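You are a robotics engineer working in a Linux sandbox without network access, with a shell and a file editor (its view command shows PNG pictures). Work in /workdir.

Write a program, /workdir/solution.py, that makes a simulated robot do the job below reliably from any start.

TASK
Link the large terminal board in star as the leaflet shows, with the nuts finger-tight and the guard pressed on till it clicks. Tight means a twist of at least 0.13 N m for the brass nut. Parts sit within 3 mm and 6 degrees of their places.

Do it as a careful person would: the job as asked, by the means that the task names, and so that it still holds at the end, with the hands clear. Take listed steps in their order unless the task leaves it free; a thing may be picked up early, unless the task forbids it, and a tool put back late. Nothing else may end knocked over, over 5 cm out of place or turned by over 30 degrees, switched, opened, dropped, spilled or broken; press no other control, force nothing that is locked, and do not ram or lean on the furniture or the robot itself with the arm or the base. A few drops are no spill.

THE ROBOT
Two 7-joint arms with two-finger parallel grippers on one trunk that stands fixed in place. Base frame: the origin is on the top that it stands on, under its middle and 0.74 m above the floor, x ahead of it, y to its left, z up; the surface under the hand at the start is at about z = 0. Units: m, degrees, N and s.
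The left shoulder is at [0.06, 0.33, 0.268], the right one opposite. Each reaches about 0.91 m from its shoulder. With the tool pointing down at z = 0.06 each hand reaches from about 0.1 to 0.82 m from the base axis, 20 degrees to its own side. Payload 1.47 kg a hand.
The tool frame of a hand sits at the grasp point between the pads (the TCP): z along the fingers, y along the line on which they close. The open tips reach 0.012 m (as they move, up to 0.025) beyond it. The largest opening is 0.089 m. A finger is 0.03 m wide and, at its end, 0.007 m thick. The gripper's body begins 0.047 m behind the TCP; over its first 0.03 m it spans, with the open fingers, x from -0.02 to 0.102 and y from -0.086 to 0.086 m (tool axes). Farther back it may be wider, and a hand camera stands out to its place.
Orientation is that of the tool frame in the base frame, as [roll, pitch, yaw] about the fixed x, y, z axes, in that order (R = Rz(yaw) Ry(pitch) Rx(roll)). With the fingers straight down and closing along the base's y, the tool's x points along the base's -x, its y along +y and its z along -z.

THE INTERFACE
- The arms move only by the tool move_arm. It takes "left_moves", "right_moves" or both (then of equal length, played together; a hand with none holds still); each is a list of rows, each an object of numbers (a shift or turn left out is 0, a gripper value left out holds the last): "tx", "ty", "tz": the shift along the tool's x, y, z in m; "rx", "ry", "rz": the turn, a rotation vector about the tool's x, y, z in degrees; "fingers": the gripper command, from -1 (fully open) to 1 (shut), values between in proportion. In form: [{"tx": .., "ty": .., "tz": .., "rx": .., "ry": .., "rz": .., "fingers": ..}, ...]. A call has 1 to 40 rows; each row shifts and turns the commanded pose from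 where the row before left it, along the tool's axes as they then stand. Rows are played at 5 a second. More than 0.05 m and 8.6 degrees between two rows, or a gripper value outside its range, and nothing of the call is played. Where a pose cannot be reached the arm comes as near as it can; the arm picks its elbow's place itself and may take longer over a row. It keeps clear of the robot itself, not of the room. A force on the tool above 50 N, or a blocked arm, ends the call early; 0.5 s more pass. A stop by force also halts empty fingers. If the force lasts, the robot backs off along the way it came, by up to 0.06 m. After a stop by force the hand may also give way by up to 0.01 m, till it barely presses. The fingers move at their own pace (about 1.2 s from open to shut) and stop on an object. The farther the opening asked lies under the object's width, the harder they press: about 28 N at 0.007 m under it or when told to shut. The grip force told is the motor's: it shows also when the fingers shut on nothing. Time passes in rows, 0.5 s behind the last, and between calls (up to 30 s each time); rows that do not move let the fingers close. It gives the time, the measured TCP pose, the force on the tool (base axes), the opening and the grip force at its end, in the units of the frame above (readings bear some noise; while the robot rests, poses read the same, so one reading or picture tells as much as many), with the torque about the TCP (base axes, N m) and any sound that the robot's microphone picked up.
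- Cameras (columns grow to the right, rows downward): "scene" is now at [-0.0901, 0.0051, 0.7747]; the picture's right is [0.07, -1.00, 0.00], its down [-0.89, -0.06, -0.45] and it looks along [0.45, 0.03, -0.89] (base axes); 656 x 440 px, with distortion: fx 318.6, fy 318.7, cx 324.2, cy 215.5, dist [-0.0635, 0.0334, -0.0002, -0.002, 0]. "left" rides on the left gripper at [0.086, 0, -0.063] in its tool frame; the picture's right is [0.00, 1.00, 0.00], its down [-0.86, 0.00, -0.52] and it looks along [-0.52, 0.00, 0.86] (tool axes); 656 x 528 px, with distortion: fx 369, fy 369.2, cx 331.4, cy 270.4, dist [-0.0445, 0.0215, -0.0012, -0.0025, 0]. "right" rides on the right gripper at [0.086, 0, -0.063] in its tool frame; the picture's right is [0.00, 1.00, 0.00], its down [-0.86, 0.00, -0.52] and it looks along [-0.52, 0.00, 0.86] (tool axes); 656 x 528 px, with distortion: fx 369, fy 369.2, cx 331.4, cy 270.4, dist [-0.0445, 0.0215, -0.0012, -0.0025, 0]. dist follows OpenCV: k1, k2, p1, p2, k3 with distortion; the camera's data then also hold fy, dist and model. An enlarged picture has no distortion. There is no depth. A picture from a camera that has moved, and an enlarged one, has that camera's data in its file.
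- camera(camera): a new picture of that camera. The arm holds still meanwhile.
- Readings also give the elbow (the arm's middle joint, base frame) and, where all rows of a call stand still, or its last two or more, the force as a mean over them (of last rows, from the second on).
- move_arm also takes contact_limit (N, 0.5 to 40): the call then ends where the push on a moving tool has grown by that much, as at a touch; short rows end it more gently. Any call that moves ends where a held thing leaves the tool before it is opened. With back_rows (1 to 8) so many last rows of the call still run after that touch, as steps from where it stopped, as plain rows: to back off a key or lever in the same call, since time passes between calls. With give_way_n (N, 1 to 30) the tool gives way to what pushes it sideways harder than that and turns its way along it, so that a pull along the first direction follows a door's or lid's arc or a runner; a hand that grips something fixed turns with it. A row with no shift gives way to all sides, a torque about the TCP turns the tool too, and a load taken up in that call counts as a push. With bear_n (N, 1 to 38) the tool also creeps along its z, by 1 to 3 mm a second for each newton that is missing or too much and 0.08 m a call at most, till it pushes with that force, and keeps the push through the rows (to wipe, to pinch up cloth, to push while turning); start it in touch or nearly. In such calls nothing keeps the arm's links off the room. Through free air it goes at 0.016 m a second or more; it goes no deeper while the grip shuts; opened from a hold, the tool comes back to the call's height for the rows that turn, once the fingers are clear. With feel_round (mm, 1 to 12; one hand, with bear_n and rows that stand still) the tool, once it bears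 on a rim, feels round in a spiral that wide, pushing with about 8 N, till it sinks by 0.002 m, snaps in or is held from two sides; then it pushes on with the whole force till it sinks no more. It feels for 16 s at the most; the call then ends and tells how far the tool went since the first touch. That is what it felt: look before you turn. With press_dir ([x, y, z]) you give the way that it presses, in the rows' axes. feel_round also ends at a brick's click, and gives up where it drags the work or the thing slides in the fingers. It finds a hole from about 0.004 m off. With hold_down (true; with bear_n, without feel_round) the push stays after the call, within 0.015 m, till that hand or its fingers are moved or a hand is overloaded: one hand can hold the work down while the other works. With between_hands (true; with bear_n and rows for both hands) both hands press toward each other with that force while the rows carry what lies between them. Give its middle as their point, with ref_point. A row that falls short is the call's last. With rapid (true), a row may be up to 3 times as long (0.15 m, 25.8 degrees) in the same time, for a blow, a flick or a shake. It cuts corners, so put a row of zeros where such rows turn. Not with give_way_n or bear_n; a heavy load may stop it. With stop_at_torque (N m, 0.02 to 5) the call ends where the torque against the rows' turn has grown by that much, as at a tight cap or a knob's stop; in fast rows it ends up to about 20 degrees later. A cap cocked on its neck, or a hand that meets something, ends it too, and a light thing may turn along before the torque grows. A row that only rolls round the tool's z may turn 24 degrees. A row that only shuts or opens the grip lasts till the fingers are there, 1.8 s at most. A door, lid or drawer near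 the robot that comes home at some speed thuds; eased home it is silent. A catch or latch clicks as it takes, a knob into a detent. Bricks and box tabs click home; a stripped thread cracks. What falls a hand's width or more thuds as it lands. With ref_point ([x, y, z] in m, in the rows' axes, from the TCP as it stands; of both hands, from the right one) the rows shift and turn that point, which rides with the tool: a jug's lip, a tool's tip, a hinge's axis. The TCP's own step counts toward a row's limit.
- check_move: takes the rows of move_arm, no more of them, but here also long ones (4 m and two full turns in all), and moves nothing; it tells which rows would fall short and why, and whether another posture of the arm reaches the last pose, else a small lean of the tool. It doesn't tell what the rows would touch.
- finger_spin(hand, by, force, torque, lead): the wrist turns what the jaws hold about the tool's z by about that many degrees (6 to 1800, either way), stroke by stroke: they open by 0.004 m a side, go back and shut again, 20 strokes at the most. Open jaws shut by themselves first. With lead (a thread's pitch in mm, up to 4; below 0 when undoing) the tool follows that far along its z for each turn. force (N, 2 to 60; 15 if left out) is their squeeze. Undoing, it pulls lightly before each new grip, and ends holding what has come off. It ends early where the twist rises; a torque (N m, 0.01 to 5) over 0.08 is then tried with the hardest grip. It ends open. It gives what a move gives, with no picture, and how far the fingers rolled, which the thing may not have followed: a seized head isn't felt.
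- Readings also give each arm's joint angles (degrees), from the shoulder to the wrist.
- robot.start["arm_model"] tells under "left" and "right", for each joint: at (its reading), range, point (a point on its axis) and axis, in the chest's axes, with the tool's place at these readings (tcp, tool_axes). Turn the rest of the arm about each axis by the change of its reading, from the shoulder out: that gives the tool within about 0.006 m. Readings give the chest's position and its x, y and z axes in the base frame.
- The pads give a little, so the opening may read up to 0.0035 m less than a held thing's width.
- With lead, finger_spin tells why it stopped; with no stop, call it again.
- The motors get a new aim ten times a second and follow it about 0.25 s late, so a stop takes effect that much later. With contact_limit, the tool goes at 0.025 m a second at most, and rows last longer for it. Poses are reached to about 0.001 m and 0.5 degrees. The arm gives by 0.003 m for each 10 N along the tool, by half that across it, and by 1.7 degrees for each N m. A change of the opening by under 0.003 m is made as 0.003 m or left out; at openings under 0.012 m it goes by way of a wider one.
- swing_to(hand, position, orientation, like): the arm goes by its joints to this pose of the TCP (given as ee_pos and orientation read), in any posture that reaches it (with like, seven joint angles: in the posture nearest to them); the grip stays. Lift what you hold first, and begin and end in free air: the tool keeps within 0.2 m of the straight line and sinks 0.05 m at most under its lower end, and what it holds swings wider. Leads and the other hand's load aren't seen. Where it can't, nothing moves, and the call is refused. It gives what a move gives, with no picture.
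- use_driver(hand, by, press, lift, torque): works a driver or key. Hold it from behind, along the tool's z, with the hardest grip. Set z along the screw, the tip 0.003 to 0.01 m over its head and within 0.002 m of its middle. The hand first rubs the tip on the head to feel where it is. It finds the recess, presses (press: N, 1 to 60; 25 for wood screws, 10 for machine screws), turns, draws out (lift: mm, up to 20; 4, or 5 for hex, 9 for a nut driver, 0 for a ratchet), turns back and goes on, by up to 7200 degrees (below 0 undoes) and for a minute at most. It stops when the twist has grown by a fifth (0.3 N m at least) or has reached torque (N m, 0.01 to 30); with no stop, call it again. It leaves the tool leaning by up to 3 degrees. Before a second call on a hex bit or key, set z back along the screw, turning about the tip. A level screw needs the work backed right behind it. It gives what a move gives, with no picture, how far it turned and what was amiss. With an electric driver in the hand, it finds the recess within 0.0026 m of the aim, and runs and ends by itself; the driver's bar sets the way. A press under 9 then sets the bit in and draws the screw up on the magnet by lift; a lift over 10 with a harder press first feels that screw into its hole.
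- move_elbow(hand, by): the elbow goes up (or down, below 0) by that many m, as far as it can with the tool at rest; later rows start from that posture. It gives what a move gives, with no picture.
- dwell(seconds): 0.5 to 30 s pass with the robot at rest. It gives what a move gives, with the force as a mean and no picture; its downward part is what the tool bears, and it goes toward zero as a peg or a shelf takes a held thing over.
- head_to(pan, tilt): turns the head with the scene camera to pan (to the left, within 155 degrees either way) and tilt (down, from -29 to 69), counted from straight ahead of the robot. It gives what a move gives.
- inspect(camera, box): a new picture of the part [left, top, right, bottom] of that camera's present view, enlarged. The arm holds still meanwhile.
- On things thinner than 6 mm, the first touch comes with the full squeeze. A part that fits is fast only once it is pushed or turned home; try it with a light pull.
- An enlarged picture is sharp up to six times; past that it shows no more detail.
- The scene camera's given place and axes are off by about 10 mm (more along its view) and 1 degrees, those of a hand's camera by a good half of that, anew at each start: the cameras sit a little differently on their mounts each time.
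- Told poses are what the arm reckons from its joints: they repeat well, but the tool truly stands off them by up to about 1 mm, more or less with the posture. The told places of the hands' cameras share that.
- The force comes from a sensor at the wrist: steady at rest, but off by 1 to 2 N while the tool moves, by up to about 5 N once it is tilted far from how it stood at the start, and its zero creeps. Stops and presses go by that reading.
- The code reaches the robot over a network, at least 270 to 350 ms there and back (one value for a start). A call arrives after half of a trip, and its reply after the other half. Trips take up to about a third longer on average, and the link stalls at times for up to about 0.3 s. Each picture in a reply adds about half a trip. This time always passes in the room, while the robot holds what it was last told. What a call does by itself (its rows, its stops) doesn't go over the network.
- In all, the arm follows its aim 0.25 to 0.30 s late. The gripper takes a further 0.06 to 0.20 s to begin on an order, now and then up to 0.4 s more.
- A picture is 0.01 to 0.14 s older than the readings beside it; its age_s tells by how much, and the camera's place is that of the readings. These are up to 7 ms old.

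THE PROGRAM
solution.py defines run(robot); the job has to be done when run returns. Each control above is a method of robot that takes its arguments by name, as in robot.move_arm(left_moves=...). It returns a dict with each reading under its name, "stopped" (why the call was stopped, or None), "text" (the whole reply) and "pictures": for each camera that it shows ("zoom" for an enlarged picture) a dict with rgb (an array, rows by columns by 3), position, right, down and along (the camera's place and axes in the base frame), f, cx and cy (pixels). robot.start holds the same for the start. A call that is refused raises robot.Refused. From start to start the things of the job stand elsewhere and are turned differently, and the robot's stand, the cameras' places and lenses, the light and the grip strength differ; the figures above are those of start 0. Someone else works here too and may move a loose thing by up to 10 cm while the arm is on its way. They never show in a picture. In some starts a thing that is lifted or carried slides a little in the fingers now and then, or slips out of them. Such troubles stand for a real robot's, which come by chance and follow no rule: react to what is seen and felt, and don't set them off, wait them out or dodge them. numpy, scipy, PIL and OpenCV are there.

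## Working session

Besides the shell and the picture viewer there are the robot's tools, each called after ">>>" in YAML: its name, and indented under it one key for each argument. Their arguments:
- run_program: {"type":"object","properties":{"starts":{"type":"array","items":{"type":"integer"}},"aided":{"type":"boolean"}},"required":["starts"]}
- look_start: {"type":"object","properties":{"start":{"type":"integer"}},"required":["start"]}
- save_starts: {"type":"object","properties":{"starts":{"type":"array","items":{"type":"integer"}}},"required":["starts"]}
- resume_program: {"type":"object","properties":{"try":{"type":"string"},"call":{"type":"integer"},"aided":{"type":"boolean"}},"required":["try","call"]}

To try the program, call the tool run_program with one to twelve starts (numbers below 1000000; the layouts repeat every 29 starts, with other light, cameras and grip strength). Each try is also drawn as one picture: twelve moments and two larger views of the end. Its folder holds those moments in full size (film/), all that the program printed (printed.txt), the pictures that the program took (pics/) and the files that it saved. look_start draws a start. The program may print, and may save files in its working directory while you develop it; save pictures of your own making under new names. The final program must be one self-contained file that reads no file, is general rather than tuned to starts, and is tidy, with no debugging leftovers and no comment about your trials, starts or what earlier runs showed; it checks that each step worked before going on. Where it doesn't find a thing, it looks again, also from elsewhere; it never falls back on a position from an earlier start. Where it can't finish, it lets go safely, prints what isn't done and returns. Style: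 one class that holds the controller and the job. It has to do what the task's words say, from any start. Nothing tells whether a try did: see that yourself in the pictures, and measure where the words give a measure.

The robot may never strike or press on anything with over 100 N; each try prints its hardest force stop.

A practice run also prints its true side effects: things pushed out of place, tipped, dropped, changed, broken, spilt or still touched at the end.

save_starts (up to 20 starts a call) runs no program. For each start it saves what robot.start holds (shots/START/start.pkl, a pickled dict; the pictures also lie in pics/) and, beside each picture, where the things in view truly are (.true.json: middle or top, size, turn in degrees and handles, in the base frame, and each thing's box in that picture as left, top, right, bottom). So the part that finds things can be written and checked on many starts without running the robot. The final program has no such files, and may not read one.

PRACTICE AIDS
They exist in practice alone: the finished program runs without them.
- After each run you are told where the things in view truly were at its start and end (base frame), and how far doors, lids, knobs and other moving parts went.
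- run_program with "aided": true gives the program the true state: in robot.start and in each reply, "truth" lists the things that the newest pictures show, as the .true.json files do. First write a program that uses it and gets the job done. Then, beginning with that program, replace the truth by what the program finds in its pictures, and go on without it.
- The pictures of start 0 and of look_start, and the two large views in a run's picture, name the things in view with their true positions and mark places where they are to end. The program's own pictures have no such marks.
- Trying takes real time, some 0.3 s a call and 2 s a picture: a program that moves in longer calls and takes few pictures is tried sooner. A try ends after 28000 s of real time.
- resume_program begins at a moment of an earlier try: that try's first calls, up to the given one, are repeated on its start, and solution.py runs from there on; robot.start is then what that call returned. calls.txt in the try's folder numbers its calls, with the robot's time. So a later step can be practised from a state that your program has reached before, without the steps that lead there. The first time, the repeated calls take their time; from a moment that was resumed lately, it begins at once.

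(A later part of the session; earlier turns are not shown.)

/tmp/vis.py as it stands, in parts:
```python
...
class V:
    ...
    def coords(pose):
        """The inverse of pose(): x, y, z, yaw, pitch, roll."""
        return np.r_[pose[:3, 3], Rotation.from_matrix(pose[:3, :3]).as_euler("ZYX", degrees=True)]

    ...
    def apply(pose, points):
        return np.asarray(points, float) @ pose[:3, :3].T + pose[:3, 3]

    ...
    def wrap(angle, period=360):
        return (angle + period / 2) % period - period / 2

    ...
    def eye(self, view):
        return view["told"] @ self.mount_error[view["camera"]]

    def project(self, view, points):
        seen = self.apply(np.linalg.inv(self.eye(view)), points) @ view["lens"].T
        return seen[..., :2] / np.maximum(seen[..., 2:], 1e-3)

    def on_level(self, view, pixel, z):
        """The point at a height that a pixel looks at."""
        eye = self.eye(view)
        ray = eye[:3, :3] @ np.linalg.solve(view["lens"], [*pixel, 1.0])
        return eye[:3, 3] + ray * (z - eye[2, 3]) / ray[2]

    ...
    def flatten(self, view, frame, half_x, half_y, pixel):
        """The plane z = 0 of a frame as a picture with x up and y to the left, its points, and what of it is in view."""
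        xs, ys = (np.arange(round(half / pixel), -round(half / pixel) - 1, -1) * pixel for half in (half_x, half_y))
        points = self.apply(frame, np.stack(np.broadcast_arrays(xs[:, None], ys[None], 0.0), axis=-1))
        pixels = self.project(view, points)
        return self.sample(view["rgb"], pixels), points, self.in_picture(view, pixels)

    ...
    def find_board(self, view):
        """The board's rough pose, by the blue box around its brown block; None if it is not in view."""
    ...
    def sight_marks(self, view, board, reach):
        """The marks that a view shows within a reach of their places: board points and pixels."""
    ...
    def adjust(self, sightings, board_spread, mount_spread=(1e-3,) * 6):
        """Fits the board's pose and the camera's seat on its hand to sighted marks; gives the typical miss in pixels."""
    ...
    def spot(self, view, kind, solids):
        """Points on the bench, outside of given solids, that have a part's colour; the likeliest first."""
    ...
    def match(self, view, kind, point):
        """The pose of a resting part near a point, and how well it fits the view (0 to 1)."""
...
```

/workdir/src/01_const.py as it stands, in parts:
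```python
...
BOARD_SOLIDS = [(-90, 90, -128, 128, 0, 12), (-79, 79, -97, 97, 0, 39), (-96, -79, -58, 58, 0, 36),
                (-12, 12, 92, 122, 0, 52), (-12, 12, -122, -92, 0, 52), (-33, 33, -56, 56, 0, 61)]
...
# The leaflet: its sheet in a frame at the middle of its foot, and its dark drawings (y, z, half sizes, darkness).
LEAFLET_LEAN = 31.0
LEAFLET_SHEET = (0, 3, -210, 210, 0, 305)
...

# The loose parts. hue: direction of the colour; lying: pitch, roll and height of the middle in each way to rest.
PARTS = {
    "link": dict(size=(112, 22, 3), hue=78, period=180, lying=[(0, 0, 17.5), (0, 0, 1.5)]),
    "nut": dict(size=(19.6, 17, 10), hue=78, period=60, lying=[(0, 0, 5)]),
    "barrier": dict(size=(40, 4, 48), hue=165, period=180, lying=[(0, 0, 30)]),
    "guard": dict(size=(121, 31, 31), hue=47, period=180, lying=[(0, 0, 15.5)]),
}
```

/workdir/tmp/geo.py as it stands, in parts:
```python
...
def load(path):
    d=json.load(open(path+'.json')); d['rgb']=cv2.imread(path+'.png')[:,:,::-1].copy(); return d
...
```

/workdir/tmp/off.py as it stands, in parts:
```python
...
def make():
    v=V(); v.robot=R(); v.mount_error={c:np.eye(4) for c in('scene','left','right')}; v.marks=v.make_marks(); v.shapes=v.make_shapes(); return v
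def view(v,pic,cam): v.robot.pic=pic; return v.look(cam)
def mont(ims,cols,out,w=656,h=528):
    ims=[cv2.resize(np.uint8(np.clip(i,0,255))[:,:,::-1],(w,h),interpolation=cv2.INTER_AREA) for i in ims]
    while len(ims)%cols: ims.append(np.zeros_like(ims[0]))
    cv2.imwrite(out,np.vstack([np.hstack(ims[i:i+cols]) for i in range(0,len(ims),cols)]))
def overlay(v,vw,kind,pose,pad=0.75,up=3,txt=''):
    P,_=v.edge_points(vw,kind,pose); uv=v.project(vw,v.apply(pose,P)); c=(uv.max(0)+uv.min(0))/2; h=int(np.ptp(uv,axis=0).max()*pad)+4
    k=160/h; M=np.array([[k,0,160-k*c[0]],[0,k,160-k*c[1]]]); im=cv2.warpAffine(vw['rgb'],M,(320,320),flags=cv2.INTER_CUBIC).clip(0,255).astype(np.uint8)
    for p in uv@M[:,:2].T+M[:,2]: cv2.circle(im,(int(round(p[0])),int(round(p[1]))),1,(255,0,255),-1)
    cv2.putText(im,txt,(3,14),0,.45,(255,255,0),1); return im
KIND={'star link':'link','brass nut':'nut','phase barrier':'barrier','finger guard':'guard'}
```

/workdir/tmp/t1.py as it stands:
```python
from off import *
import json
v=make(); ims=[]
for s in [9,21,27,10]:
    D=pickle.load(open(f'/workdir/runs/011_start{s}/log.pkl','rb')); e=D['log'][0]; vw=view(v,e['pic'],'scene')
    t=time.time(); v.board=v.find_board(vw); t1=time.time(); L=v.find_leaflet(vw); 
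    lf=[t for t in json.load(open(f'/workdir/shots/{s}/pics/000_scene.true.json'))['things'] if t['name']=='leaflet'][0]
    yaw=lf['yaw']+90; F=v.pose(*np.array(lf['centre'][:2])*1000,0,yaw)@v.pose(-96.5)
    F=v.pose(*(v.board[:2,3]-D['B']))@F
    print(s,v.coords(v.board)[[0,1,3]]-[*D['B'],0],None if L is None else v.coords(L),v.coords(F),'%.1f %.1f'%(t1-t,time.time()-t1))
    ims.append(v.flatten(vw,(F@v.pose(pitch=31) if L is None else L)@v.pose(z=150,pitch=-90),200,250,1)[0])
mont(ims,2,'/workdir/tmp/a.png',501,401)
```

View /workdir/tmp/a.png

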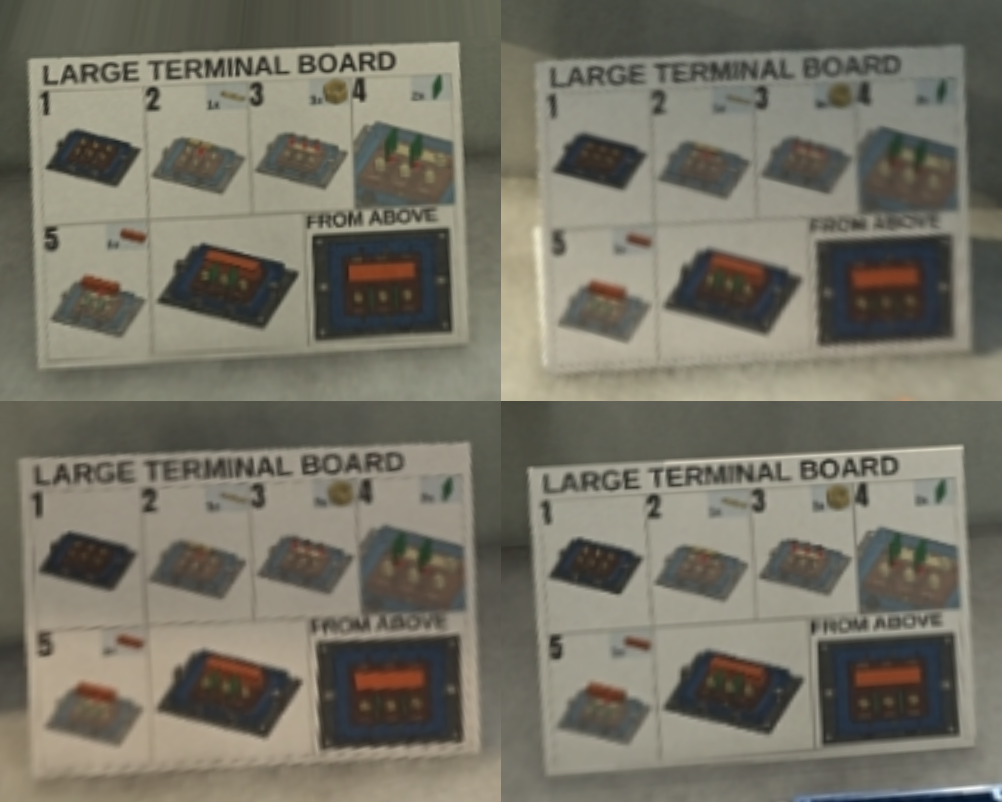

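```bash
cd /workdir/tmp; python3 - <<'E'
import re
s=open('/workdir/src/01_const.py').read()
a=s.index('LEAFLET_LEAN'); b=s.index('# The loose parts')
s=s[:a]+'''LEAFLET_LEAN = 29.0
LEAFLET_SHEET = (0, 3, -210, 210, 0, 302)
LEAFLET_INK = [(-129, 68, 67, 53, 1.0), (22, 74, 55, 30, 1.0), (150, 202, 38, 22, 1.0), (-153, 181, 48, 40, 0.6),
               (50, 188, 38, 22, 0.4), (-54, 187, 38, 22, 0.4), (150, 53, 38, 22, 0.4), (25, 283, 170, 10, 0.5)]

'''+s[b:]
open('/workdir/src/01_const.py','w').write(s)
E
python3 t1.py; cat > t2.py <<'E'
from off import *
ims=[];res={}
for s in [9,21,16,27,10,4]:
    v=make()
    D=pickle.load(open(f'/workdir/runs/011_start{s}/log.pkl','rb')); e=D['log'][0]; sv=view(v,e['pic'],'scene')
    v.board=b0=v.find_board(sv)
    for cam in('left','right'):
        vs=[view(v,e['pic'],cam) for e in D['log'] if e['tag']=='cal' and e['cam']==cam]; S=[];t=time.time()
        for i,vw in enumerate(vs):
            S.append((vw,*v.sight_marks(vw,v.board,30 if i==0 else 15))); n0=[len(x[1]) for x in S]
            v.adjust(S,(15,15,1e-3,3),(6,6,6,.8,.8,.8))
        S=[(vw,*v.sight_marks(vw,v.board,2)) for vw in vs]
        m=v.adjust(S,(15,15,1e-3,3),(6,6,6,.8,.8,.8))
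        flip=len(v.sight_marks(vs[0],v.board@v.pose(yaw=180),30)[0])
        print(s,cam,n0,[len(x[1]) for x in S],flip,'miss %.2f'%m,v.coords(v.board)[[0,1,3]]-[*D['B'],0],v.coords(v.mount_error[cam]),'%.1fs'%(time.time()-t))
        bb=v.board
        for vw,P,uv in S:
            v.board=bb; v.adjust([(vw,P,uv)],(1,1,1,.3))
            for p,q in zip(P,uv):
                w=v.apply(np.linalg.inv(v.board),v.on_level(vw,q,p[2]+v.board[2,3])); e=v.apply(np.linalg.inv(v.board),v.eye(vw)[:3,3]); res.setdefault(tuple(p),[]).append([*(w-p)[:2],*((p-e)[:2]/(e-p)[2])])
        v.board=bb
        for e in D['log']:
            if e['cam']!=cam or e['tag']=='cal': continue
            if e['tag']!='nutzoom':
                vw=view(v,e['pic'],cam); kind=KIND[e['tag']]; h=np.array(e['reading'][cam+'_ee_pos'])*1000
                tr=min([t for t in D['T'] if t['name']==e['tag']],key=lambda t:np.linalg.norm(np.array(t['centre'][:2])*1000-h[:2]))
                c=np.array(tr['centre'])*1000; t=time.time()
                sp=v.spot(vw,kind,[(v.board,b) for b in BOARD_SOLIDS]); pt=min(sp,key=lambda p:np.linalg.norm(p-c))
            else: vw=view(v,e['pic'],cam)
            pose,q=v.match(vw,kind,pt); k=v.coords(pose)
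            print('   ',e['tag'],len(sp),'spot',(pt-c).round(),'q %.2f'%q,k[:3]-c,'%.1f'%v.wrap(k[3]-tr['yaw']-(90 if kind=='barrier' else 0),PARTS[kind]['period']),'%.1fs'%(time.time()-t))
            if e['tag']!='brass nut': ims.append(overlay(v,vw,kind,pose,txt=f'{s} {q:.2f}'))
for p,r in res.items():
    r=np.array(r); A=np.zeros((len(r),2,3));A[:,0,0]=1;A[:,1,1]=1;A[:,:,2]=r[:,2:]
    print(np.array(p),len(r),np.linalg.lstsq(A.reshape(-1,3),r[:,:2].ravel(),rcond=None)[0],r[:,:2].std(0))
mont(ims,8,'/workdir/tmp/a.png',240,240)
E
python3 t2.py
```

```text
9 [-14.   8.   0.] [400. 123.   0.   0.  29.   0.] [397.51 119.32   0.     1.     0.     0.  ] 0.1 2.0
21 [4. 8. 0.] [ 507.18 -169.92    0.      9.     29.     -0.  ] [ 499.69 -174.1     0.      9.      0.      0.  ] 0.1 2.0
27 [ 6. -2.  0.] [550.61  66.31   0.   -15.    29.     0.  ] [541.37  57.35   0.   -14.     0.     0.  ] 0.1 2.0
10 [ -2. -12.   0.] [448. 128.   0.   0.  29.   0.] [447.51 123.32   0.     1.     0.     0.  ] 0.1 2.0
9 left [10, 9, 9, 8] [10, 9, 9, 8] 4 miss 0.44 [ 0.48 -0.34  0.08] [-0.97 -0.17  2.64 -0.36  0.36  0.48] 0.4s
    star link 1 spot [22.  2. -0.] q 0.78 [ 0.32 -0.17 -0.5 ] 0.0 0.4s
    brass nut 5 spot [-2.  5.  0.] q 0.50 [ 0.67  0.29 -0.  ] 5.2 0.2s
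    nutzoom 5 spot [-2.  5.  0.] q 0.52 [ 0.5   0.34 -0.01] -3.8 0.3s
    brass nut 10 spot [4. 2. 0.] q 0.59 [ 0.91 -0.17 -0.  ] 2.7 0.2s
    nutzoom 10 spot [4. 2. 0.] q 0.61 [ 0.82 -0.1  -0.  ] -4.4 0.4s
9 right [10, 9, 9, 7] [10, 9, 9, 7] 4 miss 0.35 [-0.37 -0.5   0.09] [ 2.44  2.95  4.7  -0.09  0.42 -0.02] 0.4s
    finger guard 1 spot [-5. -3. -0.] q 0.57 [ 0.17 -0.3  -0.5 ] -0.4 0.2s
21 left [10, 9, 9, 8] [10, 9, 9, 8] 4 miss 0.42 [-0.96 -0.13  0.04] [ 4.55 -1.52  2.14  0.08  0.65  0.2 ] 0.4s
    star link 3 spot [ 1.  0. -0.] q 0.60 [-0.86 -0.17 -0.51] 0.1 0.5s
    brass nut 22 spot [1. 4. 0.] q 0.47 [-1.    0.29 -0.  ] 1.2 0.2s
    nutzoom 22 spot [1. 4. 0.] q 0.55 [-1.18  0.33 -0.01] -2.8 0.4s
    brass nut 3 spot [0. 3. 0.] q 0.51 [-0.2  -0.04 -0.  ] 0.6 0.2s
    nutzoom 3 spot [0. 3. 0.] q 0.47 [-0.34  0.08 -0.01] -1.5 0.4s
    brass nut 15 spot [-5.  1.  0.] q 0.55 [-1.09  0.12 -0.  ] -0.7 0.2s
    nutzoom 15 spot [-5.  1.  0.] q 0.50 [-1.08 -0.15 -0.01] 0.1 0.3s
21 right [9, 9, 9, 9] [9, 9, 9, 9] 3 miss 0.45 [-0.47  0.88  0.04] [-4.85  0.78 -3.56 -0.25  0.23  0.89] 0.4s
    finger guard 2 spot [-4.  2. -0.] q 0.65 [ 0.1   0.12 -1.4 ] 0.0 0.3s
16 left [10, 9, 9, 9] [10, 9, 9, 9] 4 miss 0.42 [-0.16  0.49 -0.1 ] [-2.02 -0.05 -9.94  0.36  0.03 -0.1 ] 0.4s
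    star link 2 spot [-6.  6. -0.] q 0.82 [-0.26  0.42 -0.51] -0.0 0.4s
    brass nut 5 spot [-4.  2.  0.] q 0.43 [-0.17  0.78 -0.  ] 4.7 0.2s
    nutzoom 5 spot [-4.  2.  0.] q 0.46 [-0.31  0.81 -0.  ] -3.2 0.3s
    brass nut 8 spot [-0.  4.  0.] q 0.49 [ 0.13  0.39 -0.  ] 3.8 0.2s
    nutzoom 8 spot [-0.  4.  0.] q 0.49 [-0.15  0.45 -0.01] -2.1 0.3s
    brass nut 6 spot [3. 3. 0.] q 0.48 [ 0.63  0.7  -0.  ] 3.0 0.2s
    nutzoom 6 spot [3. 3. 0.] q 0.59 [ 0.46  0.89 -0.  ] -2.9 0.3s
16 right [9, 9, 9, 8] [9, 9, 9, 8] 3 miss 0.48 [ 0.31 -0.09  0.12] [-0.67  0.39  1.43  0.14  0.31 -0.29] 0.4s
    phase barrier 4 spot [-5.  0.  0.] q 0.53 [ 1.   -0.13 -0.  ] -0.5 0.2s
    phase barrier 2 spot [-5.  0.  0.] q 0.57 [ 1.02 -0.15 -0.  ] -0.8 0.2s
    finger guard 2 spot [ 8.  3. -0.] q 0.62 [ 0.5  -0.25 -0.51] -0.1 0.2s
27 left [6, 9, 9, 8] [9, 9, 9, 8] 3 miss 0.49 [-0.6  -0.32 -0.27] [ 6.89 -5.64 14.37  0.48  0.07 -0.02] 0.4s
    star link 1 spot [ 5.  2. -0.] q 0.84 [-0.52 -0.3  -0.5 ] -0.2 0.4s
    brass nut 5 spot [-1.  4.  0.] q 0.57 [-0.34 -0.21 -0.  ] 1.4 0.2s
    nutzoom 5 spot [-1.  4.  0.] q 0.50 [-0.5  -0.14 -0.01] -1.9 0.4s
    brass nut 9 spot [-2.  4.  0.] q 0.46 [ 0.34  0.24 -0.  ] 2.8 0.2s
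    nutzoom 9 spot [-2.  4.  0.] q 0.45 [ 0.03 -0.11 -0.01] 0.4 0.3s
27 right [9, 9, 9, 8] [9, 9, 9, 8] 3 miss 0.45 [-1.63  0.55  0.28] [ 2.84  7.08  3.7  -0.15  0.43 -0.49] 0.4s
    phase barrier 2 spot [3. 2. 0.] q 0.43 [-1.22  0.53  0.  ] 0.2 0.2s
    phase barrier 2 spot [3. 0. 0.] q 0.50 [0.58 0.57 0.  ] 1.6 0.2s
    finger guard 1 spot [-8. -1. -0.] q 0.58 [-1.67  0.36 -0.5 ] 0.8 0.2s
10 left [9, 9, 9, 9] [9, 9, 9, 9] 3 miss 0.41 [-0.47  1.09 -0.01] [ 3.12  3.74 -4.17  0.54  0.41 -0.31] 0.4s
    star link 1 spot [20.  2. -0.] q 0.37 [-0.51  3.67 -0.5 ] -3.7 0.4s
    brass nut 11 spot [-3.  5.  0.] q 0.47 [-1.18  1.17 -0.  ] 2.1 0.2s
    nutzoom 11 spot [-3.  5.  0.] q 0.49 [-1.46  1.23 -0.01] -0.8 0.4s
    brass nut 5 spot [-3.  4.  0.] q 0.53 [-0.2   0.77 -0.  ] 1.5 0.2s
    nutzoom 5 spot [-3.  4.  0.] q 0.46 [-0.48  0.81 -0.01] -1.5 0.3s
    brass nut 7 spot [-3.  4.  0.] q 0.52 [-0.46  0.62 -0.  ] 3.4 0.2s
    nutzoom 7 spot [-3.  4.  0.] q 0.50 [-0.72  0.7  -0.01] 0.1 0.4s
    finger guard 2 spot [ 5.  5. -0.] q 0.65 [ 0.15  1.47 -0.5 ] -0.1 0.3s
10 right [9, 9, 9, 9] [9, 9, 9, 9] 3 miss 0.50 [1.2  0.75 0.  ] [ 0.1  -1.71  9.21 -0.58 -0.17  0.07] 0.4s
    phase barrier 2 spot [10.  0.  0.] q 0.75 [ 1.44  0.12 -0.  ] -0.4 0.2s
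    phase barrier 2 spot [10.  0.  0.] q 0.78 [ 1.49  0.13 -0.  ] -0.6 0.2s
4 left [9, 9, 9, 9] [9, 9, 9, 9] 3 miss 0.44 [-1.76 -0.02  0.27] [-3.98 -1.55 -3.11 -0.09  0.22  0.05] 0.4s
    star link 1 spot [16.  6. -0.] q 0.30 [-1.48  2.83 -0.5 ] -3.6 0.5s
    brass nut 7 spot [-5.  4.  0.] q 0.46 [-2.07  0.07 -0.  ] 8.3 0.2s
    nutzoom 7 spot [-5.  4.  0.] q 0.55 [-2.23  0.01 -0.  ] -4.7 0.4s
    brass nut 4 spot [-3.  3.  0.] q 0.45 [-1.37  0.1  -0.  ] 7.8 0.3s
    nutzoom 4 spot [-3.  3.  0.] q 0.49 [-1.58  0.2  -0.01] -2.6 0.5s
    brass nut 9 spot [1. 4. 0.] q 0.54 [-1.   -0.08 -0.  ] 4.7 0.2s
    nutzoom 9 spot [1. 4. 0.] q 0.59 [-1.32 -0.09 -0.01] -4.5 0.4s
4 right [9, 9, 9, 9] [9, 9, 9, 9] 3 miss 0.51 [-0.63  0.65 -0.2 ] [-1.31 -3.6   1.51  0.15 -0.46  0.57] 0.4s
    phase barrier 2 spot [6. 0. 0.] q 0.78 [-0.54  0.71 -0.  ] -0.2 0.2s
    phase barrier 2 spot [0. 0. 0.] q 0.78 [-0.36  0.89 -0.  ] -0.4 0.3s
    finger guard 1 spot [-4. -5. -0.] q 0.80 [-1.23 -0.07 -0.48] -0.4 0.3s
[46.  45.  36.3] 47 [ 0.15 -0.2   0.14] [0.11 0.07]
[46.   0.  36.3] 48 [ 0.22 -0.03  0.16] [0.09 0.07]
[ 46.  -45.   36.3] 45 [0.16 0.24 0.19] [0.11 0.07]
[-46.   45.   36.3] 48 [-0.59 -0.07  0.07] [0.14 0.08]
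[-46.    0.   36.3] 48 [-0.76 -0.01  0.11] [0.15 0.08]
[-46.  -45.   36.3] 48 [-0.75  0.27  0.12] [0.16 0.09]
[72.  90.  38.3] 30 [ 0.04 -0.3   0.16] [0.14 0.12]
[ 72.  -90.   38.3] 28 [0.06 0.21 0.08] [0.24 0.16]
[-72.   90.   38.3] 42 [ 0.38 -0.12 -0.17] [0.14 0.14]
[-72.  -90.   38.3] 45 [ 0.34  0.02 -0.2 ] [0.16 0.18]
```

View /workdir/tmp/a.png

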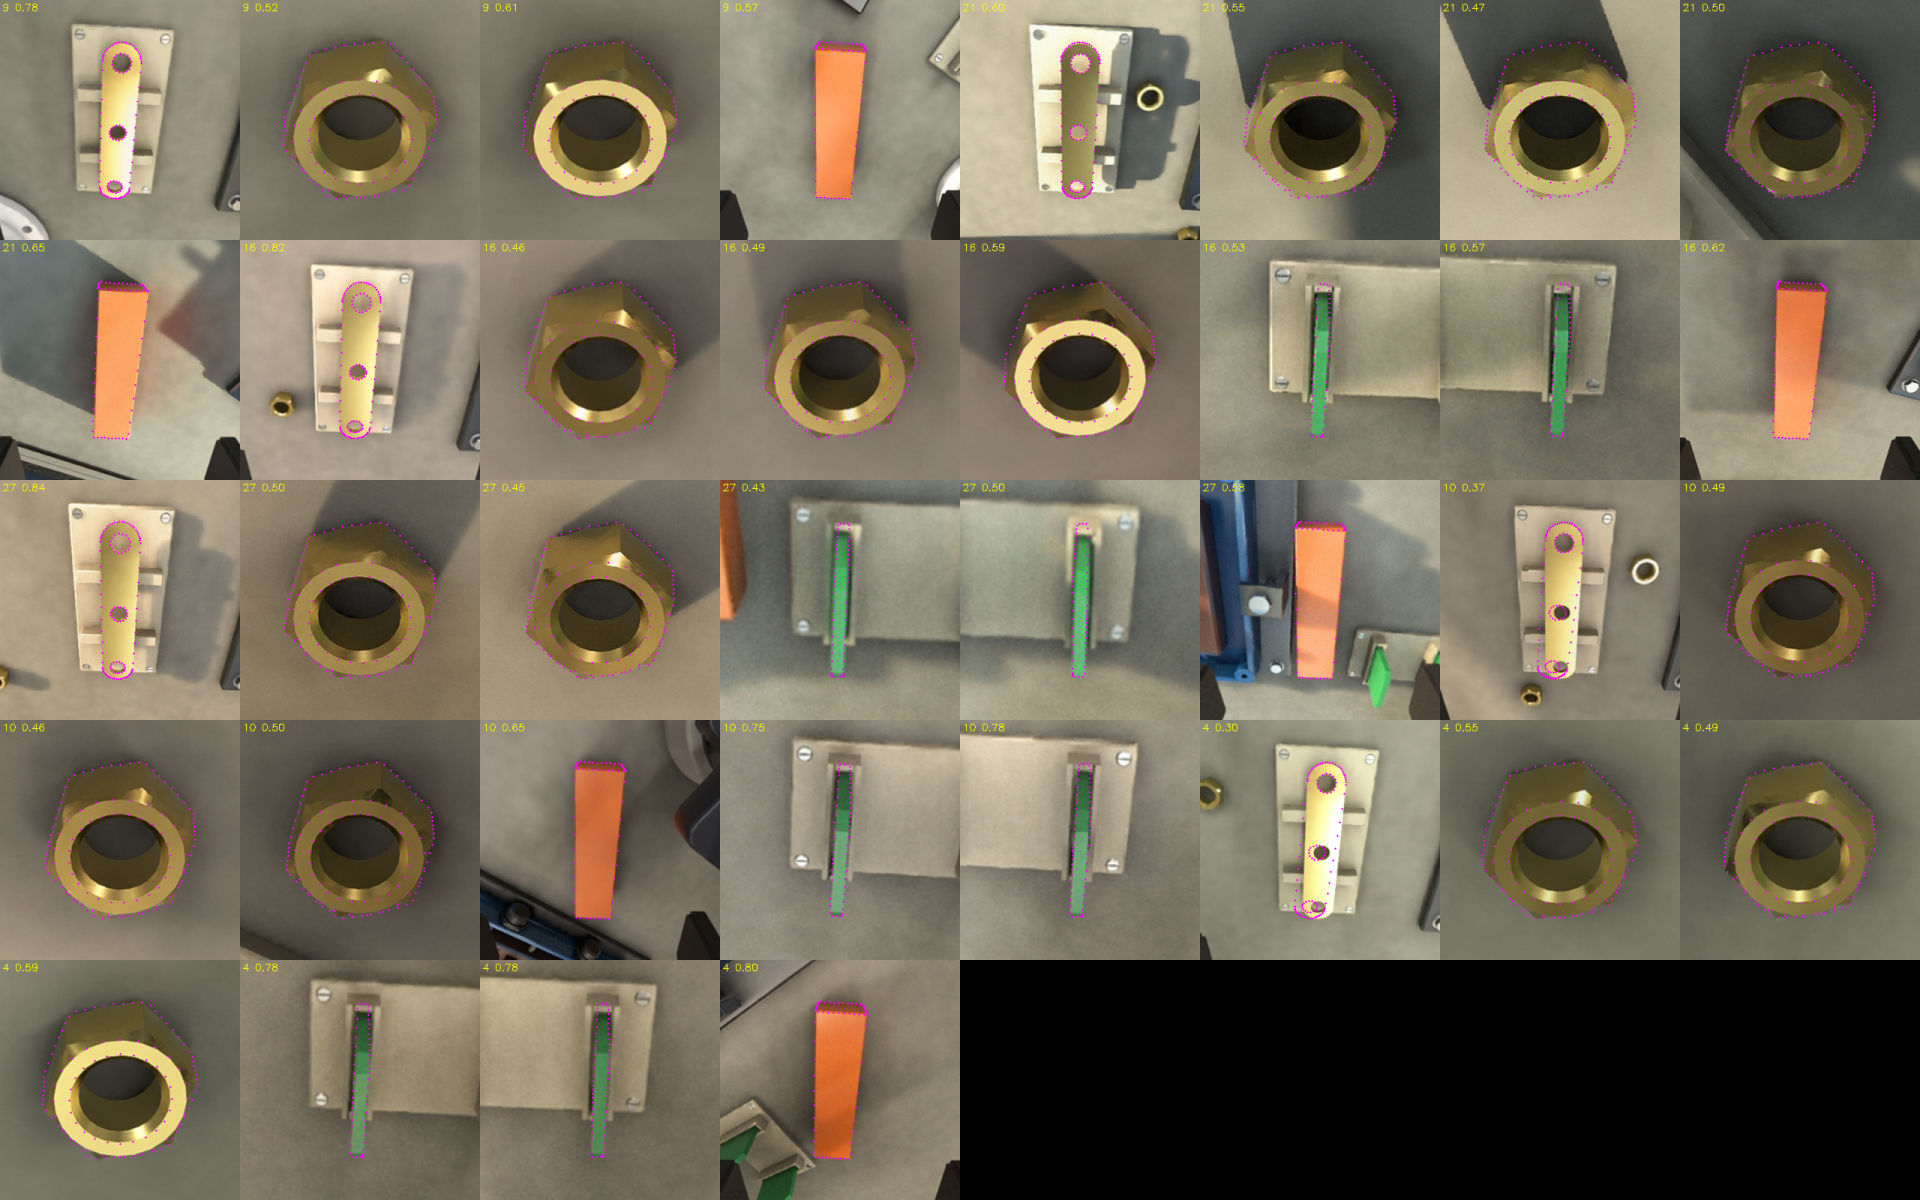

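```bash
cd /workdir/tmp; cat > t3.py <<'E'
from off import *
import scipy.sparse as sp
obs=[]
for s in [9,21,16,27,10,4]:
    v=make()
    D=pickle.load(open(f'/workdir/runs/011_start{s}/log.pkl','rb')); v.board=v.pose(*D['B'])
    for cam in('left','right'):
        vs=[view(v,e['pic'],cam) for e in D['log'] if e['tag']=='cal' and e['cam']==cam]; S=[]
        for i,vw in enumerate(vs):
            S.append((vw,*v.sight_marks(vw,v.board,30 if i==0 else 15))); v.adjust(S,(15,15,1e-3,3),(6,6,6,.8,.8,.8))
        for vw in vs:
            P,uv=v.sight_marks(vw,v.board,2); obs.append((vw,np.linalg.inv(v.board)@v.eye(vw),[[tuple(m[0]) for m in v.marks].index(tuple(p)) for p in P],uv))
P0=np.array([m[0] for m in v.marks]); v.mount_error={c:np.eye(4) for c in v.mount_error}
def marks(u):
    P=P0.copy(); P[:6,:2]+=u[:12].reshape(6,2); P[6:,:2]+=u[12:20].reshape(4,2); P[6:,2]+=u[20]; return P
def f(u):
    P=marks(u); r=[]
    for i,(vw,E,ix,uv) in enumerate(obs):
        vw['told']=E@v.pose(*u[21+6*i:27+6*i]); r.append((v.project(vw,P[ix])-uv).ravel())
    L=P[:6]
    return np.r_[np.concatenate(r),100*((L[[0,3],1]-L[[2,5],1]).mean()-90),100*L[:,:2].mean(0),100*(L[[0,3],0]-L[[2,5],0]).mean()]
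r=least_squares(f,np.zeros(21+6*len(obs)),loss='soft_l1',f_scale=.3,max_nfev=12); e=f(r.x); print(marks(r.x),np.median(abs(e)))
ims=[]
for z in (36.3,49,61):
    A=[v.flatten(vw,v.pose(z=z),60,75,.125) for vw,*_ in obs]
    m=sum(a[0]*a[2][...,None] for a in A)/sum(a[2][...,None] for a in A); np.save(f'mean{int(z)}.npy',m); ims.append(m)
pickle.dump(obs,open('obs.pkl','wb'))
def grid(m,x0,x1,y0,y1,k=2):
    im=m[int((60-x1)*8):int((60-x0)*8)+1,int((75-y1)*8):int((75-y0)*8)+1]; im=np.uint8(np.clip((im-im.min())*255/np.ptp(im),0,255)); return im.copy()
a=grid(ims[1],-55,5,10,35); b=grid(ims[1],-55,5,-35,-10); c=grid(ims[2],-30,30,35,55); d=grid(ims[2],-30,30,-10,10); e=grid(ims[2],-30,30,-55,-35)
for im in(a,b): cv2.drawMarker(im,(100,240),(255,0,255),0,500,1)
for im in(c,d,e):
    for r_ in (60,420): cv2.circle(im,(80,r_),28,(255,0,255),1)
cv2.imwrite('a.png',cv2.resize(np.hstack([a,b,c,d,e]),None,fx=1.6,fy=1.6)[:,:,::-1])
E
python3 t3.py
```

```text
bash:  2408 Killed                     python3 t3.py
```

```bash
cd /workdir/tmp; python3 - <<'E'
s=open('t3.py').read()
s=s.replace("""    A=[v.flatten(vw,v.pose(z=z),60,75,.125) for vw,*_ in obs]
    m=sum(a[0]*a[2][...,None] for a in A)/sum(a[2][...,None] for a in A);""","""    m=0;n=0
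    for vw,*_ in obs:
        a=v.flatten(vw,v.pose(z=z),60,75,.125); m=m+a[0]*a[2][...,None]; n=n+a[2][...,None]
    m=m/n;""").replace("pickle.dump(obs,open('obs.pkl','wb'))\n","")
open('t3.py','w').write(s)
E
python3 t3.py
```

```text
[[ 46.5   45.01  36.3 ]
 [ 46.61  -0.02  36.3 ]
 [ 46.59 -44.96  36.3 ]
 [-46.49  45.04  36.3 ]
 [-46.63  -0.09  36.3 ]
 [-46.58 -44.99  36.3 ]
 [ 72.47  90.12  38.19]
 [ 72.7  -90.13  38.19]
 [-71.51  89.95  38.19]
 [-71.38 -90.25  38.19]] 0.06615036217701231
```

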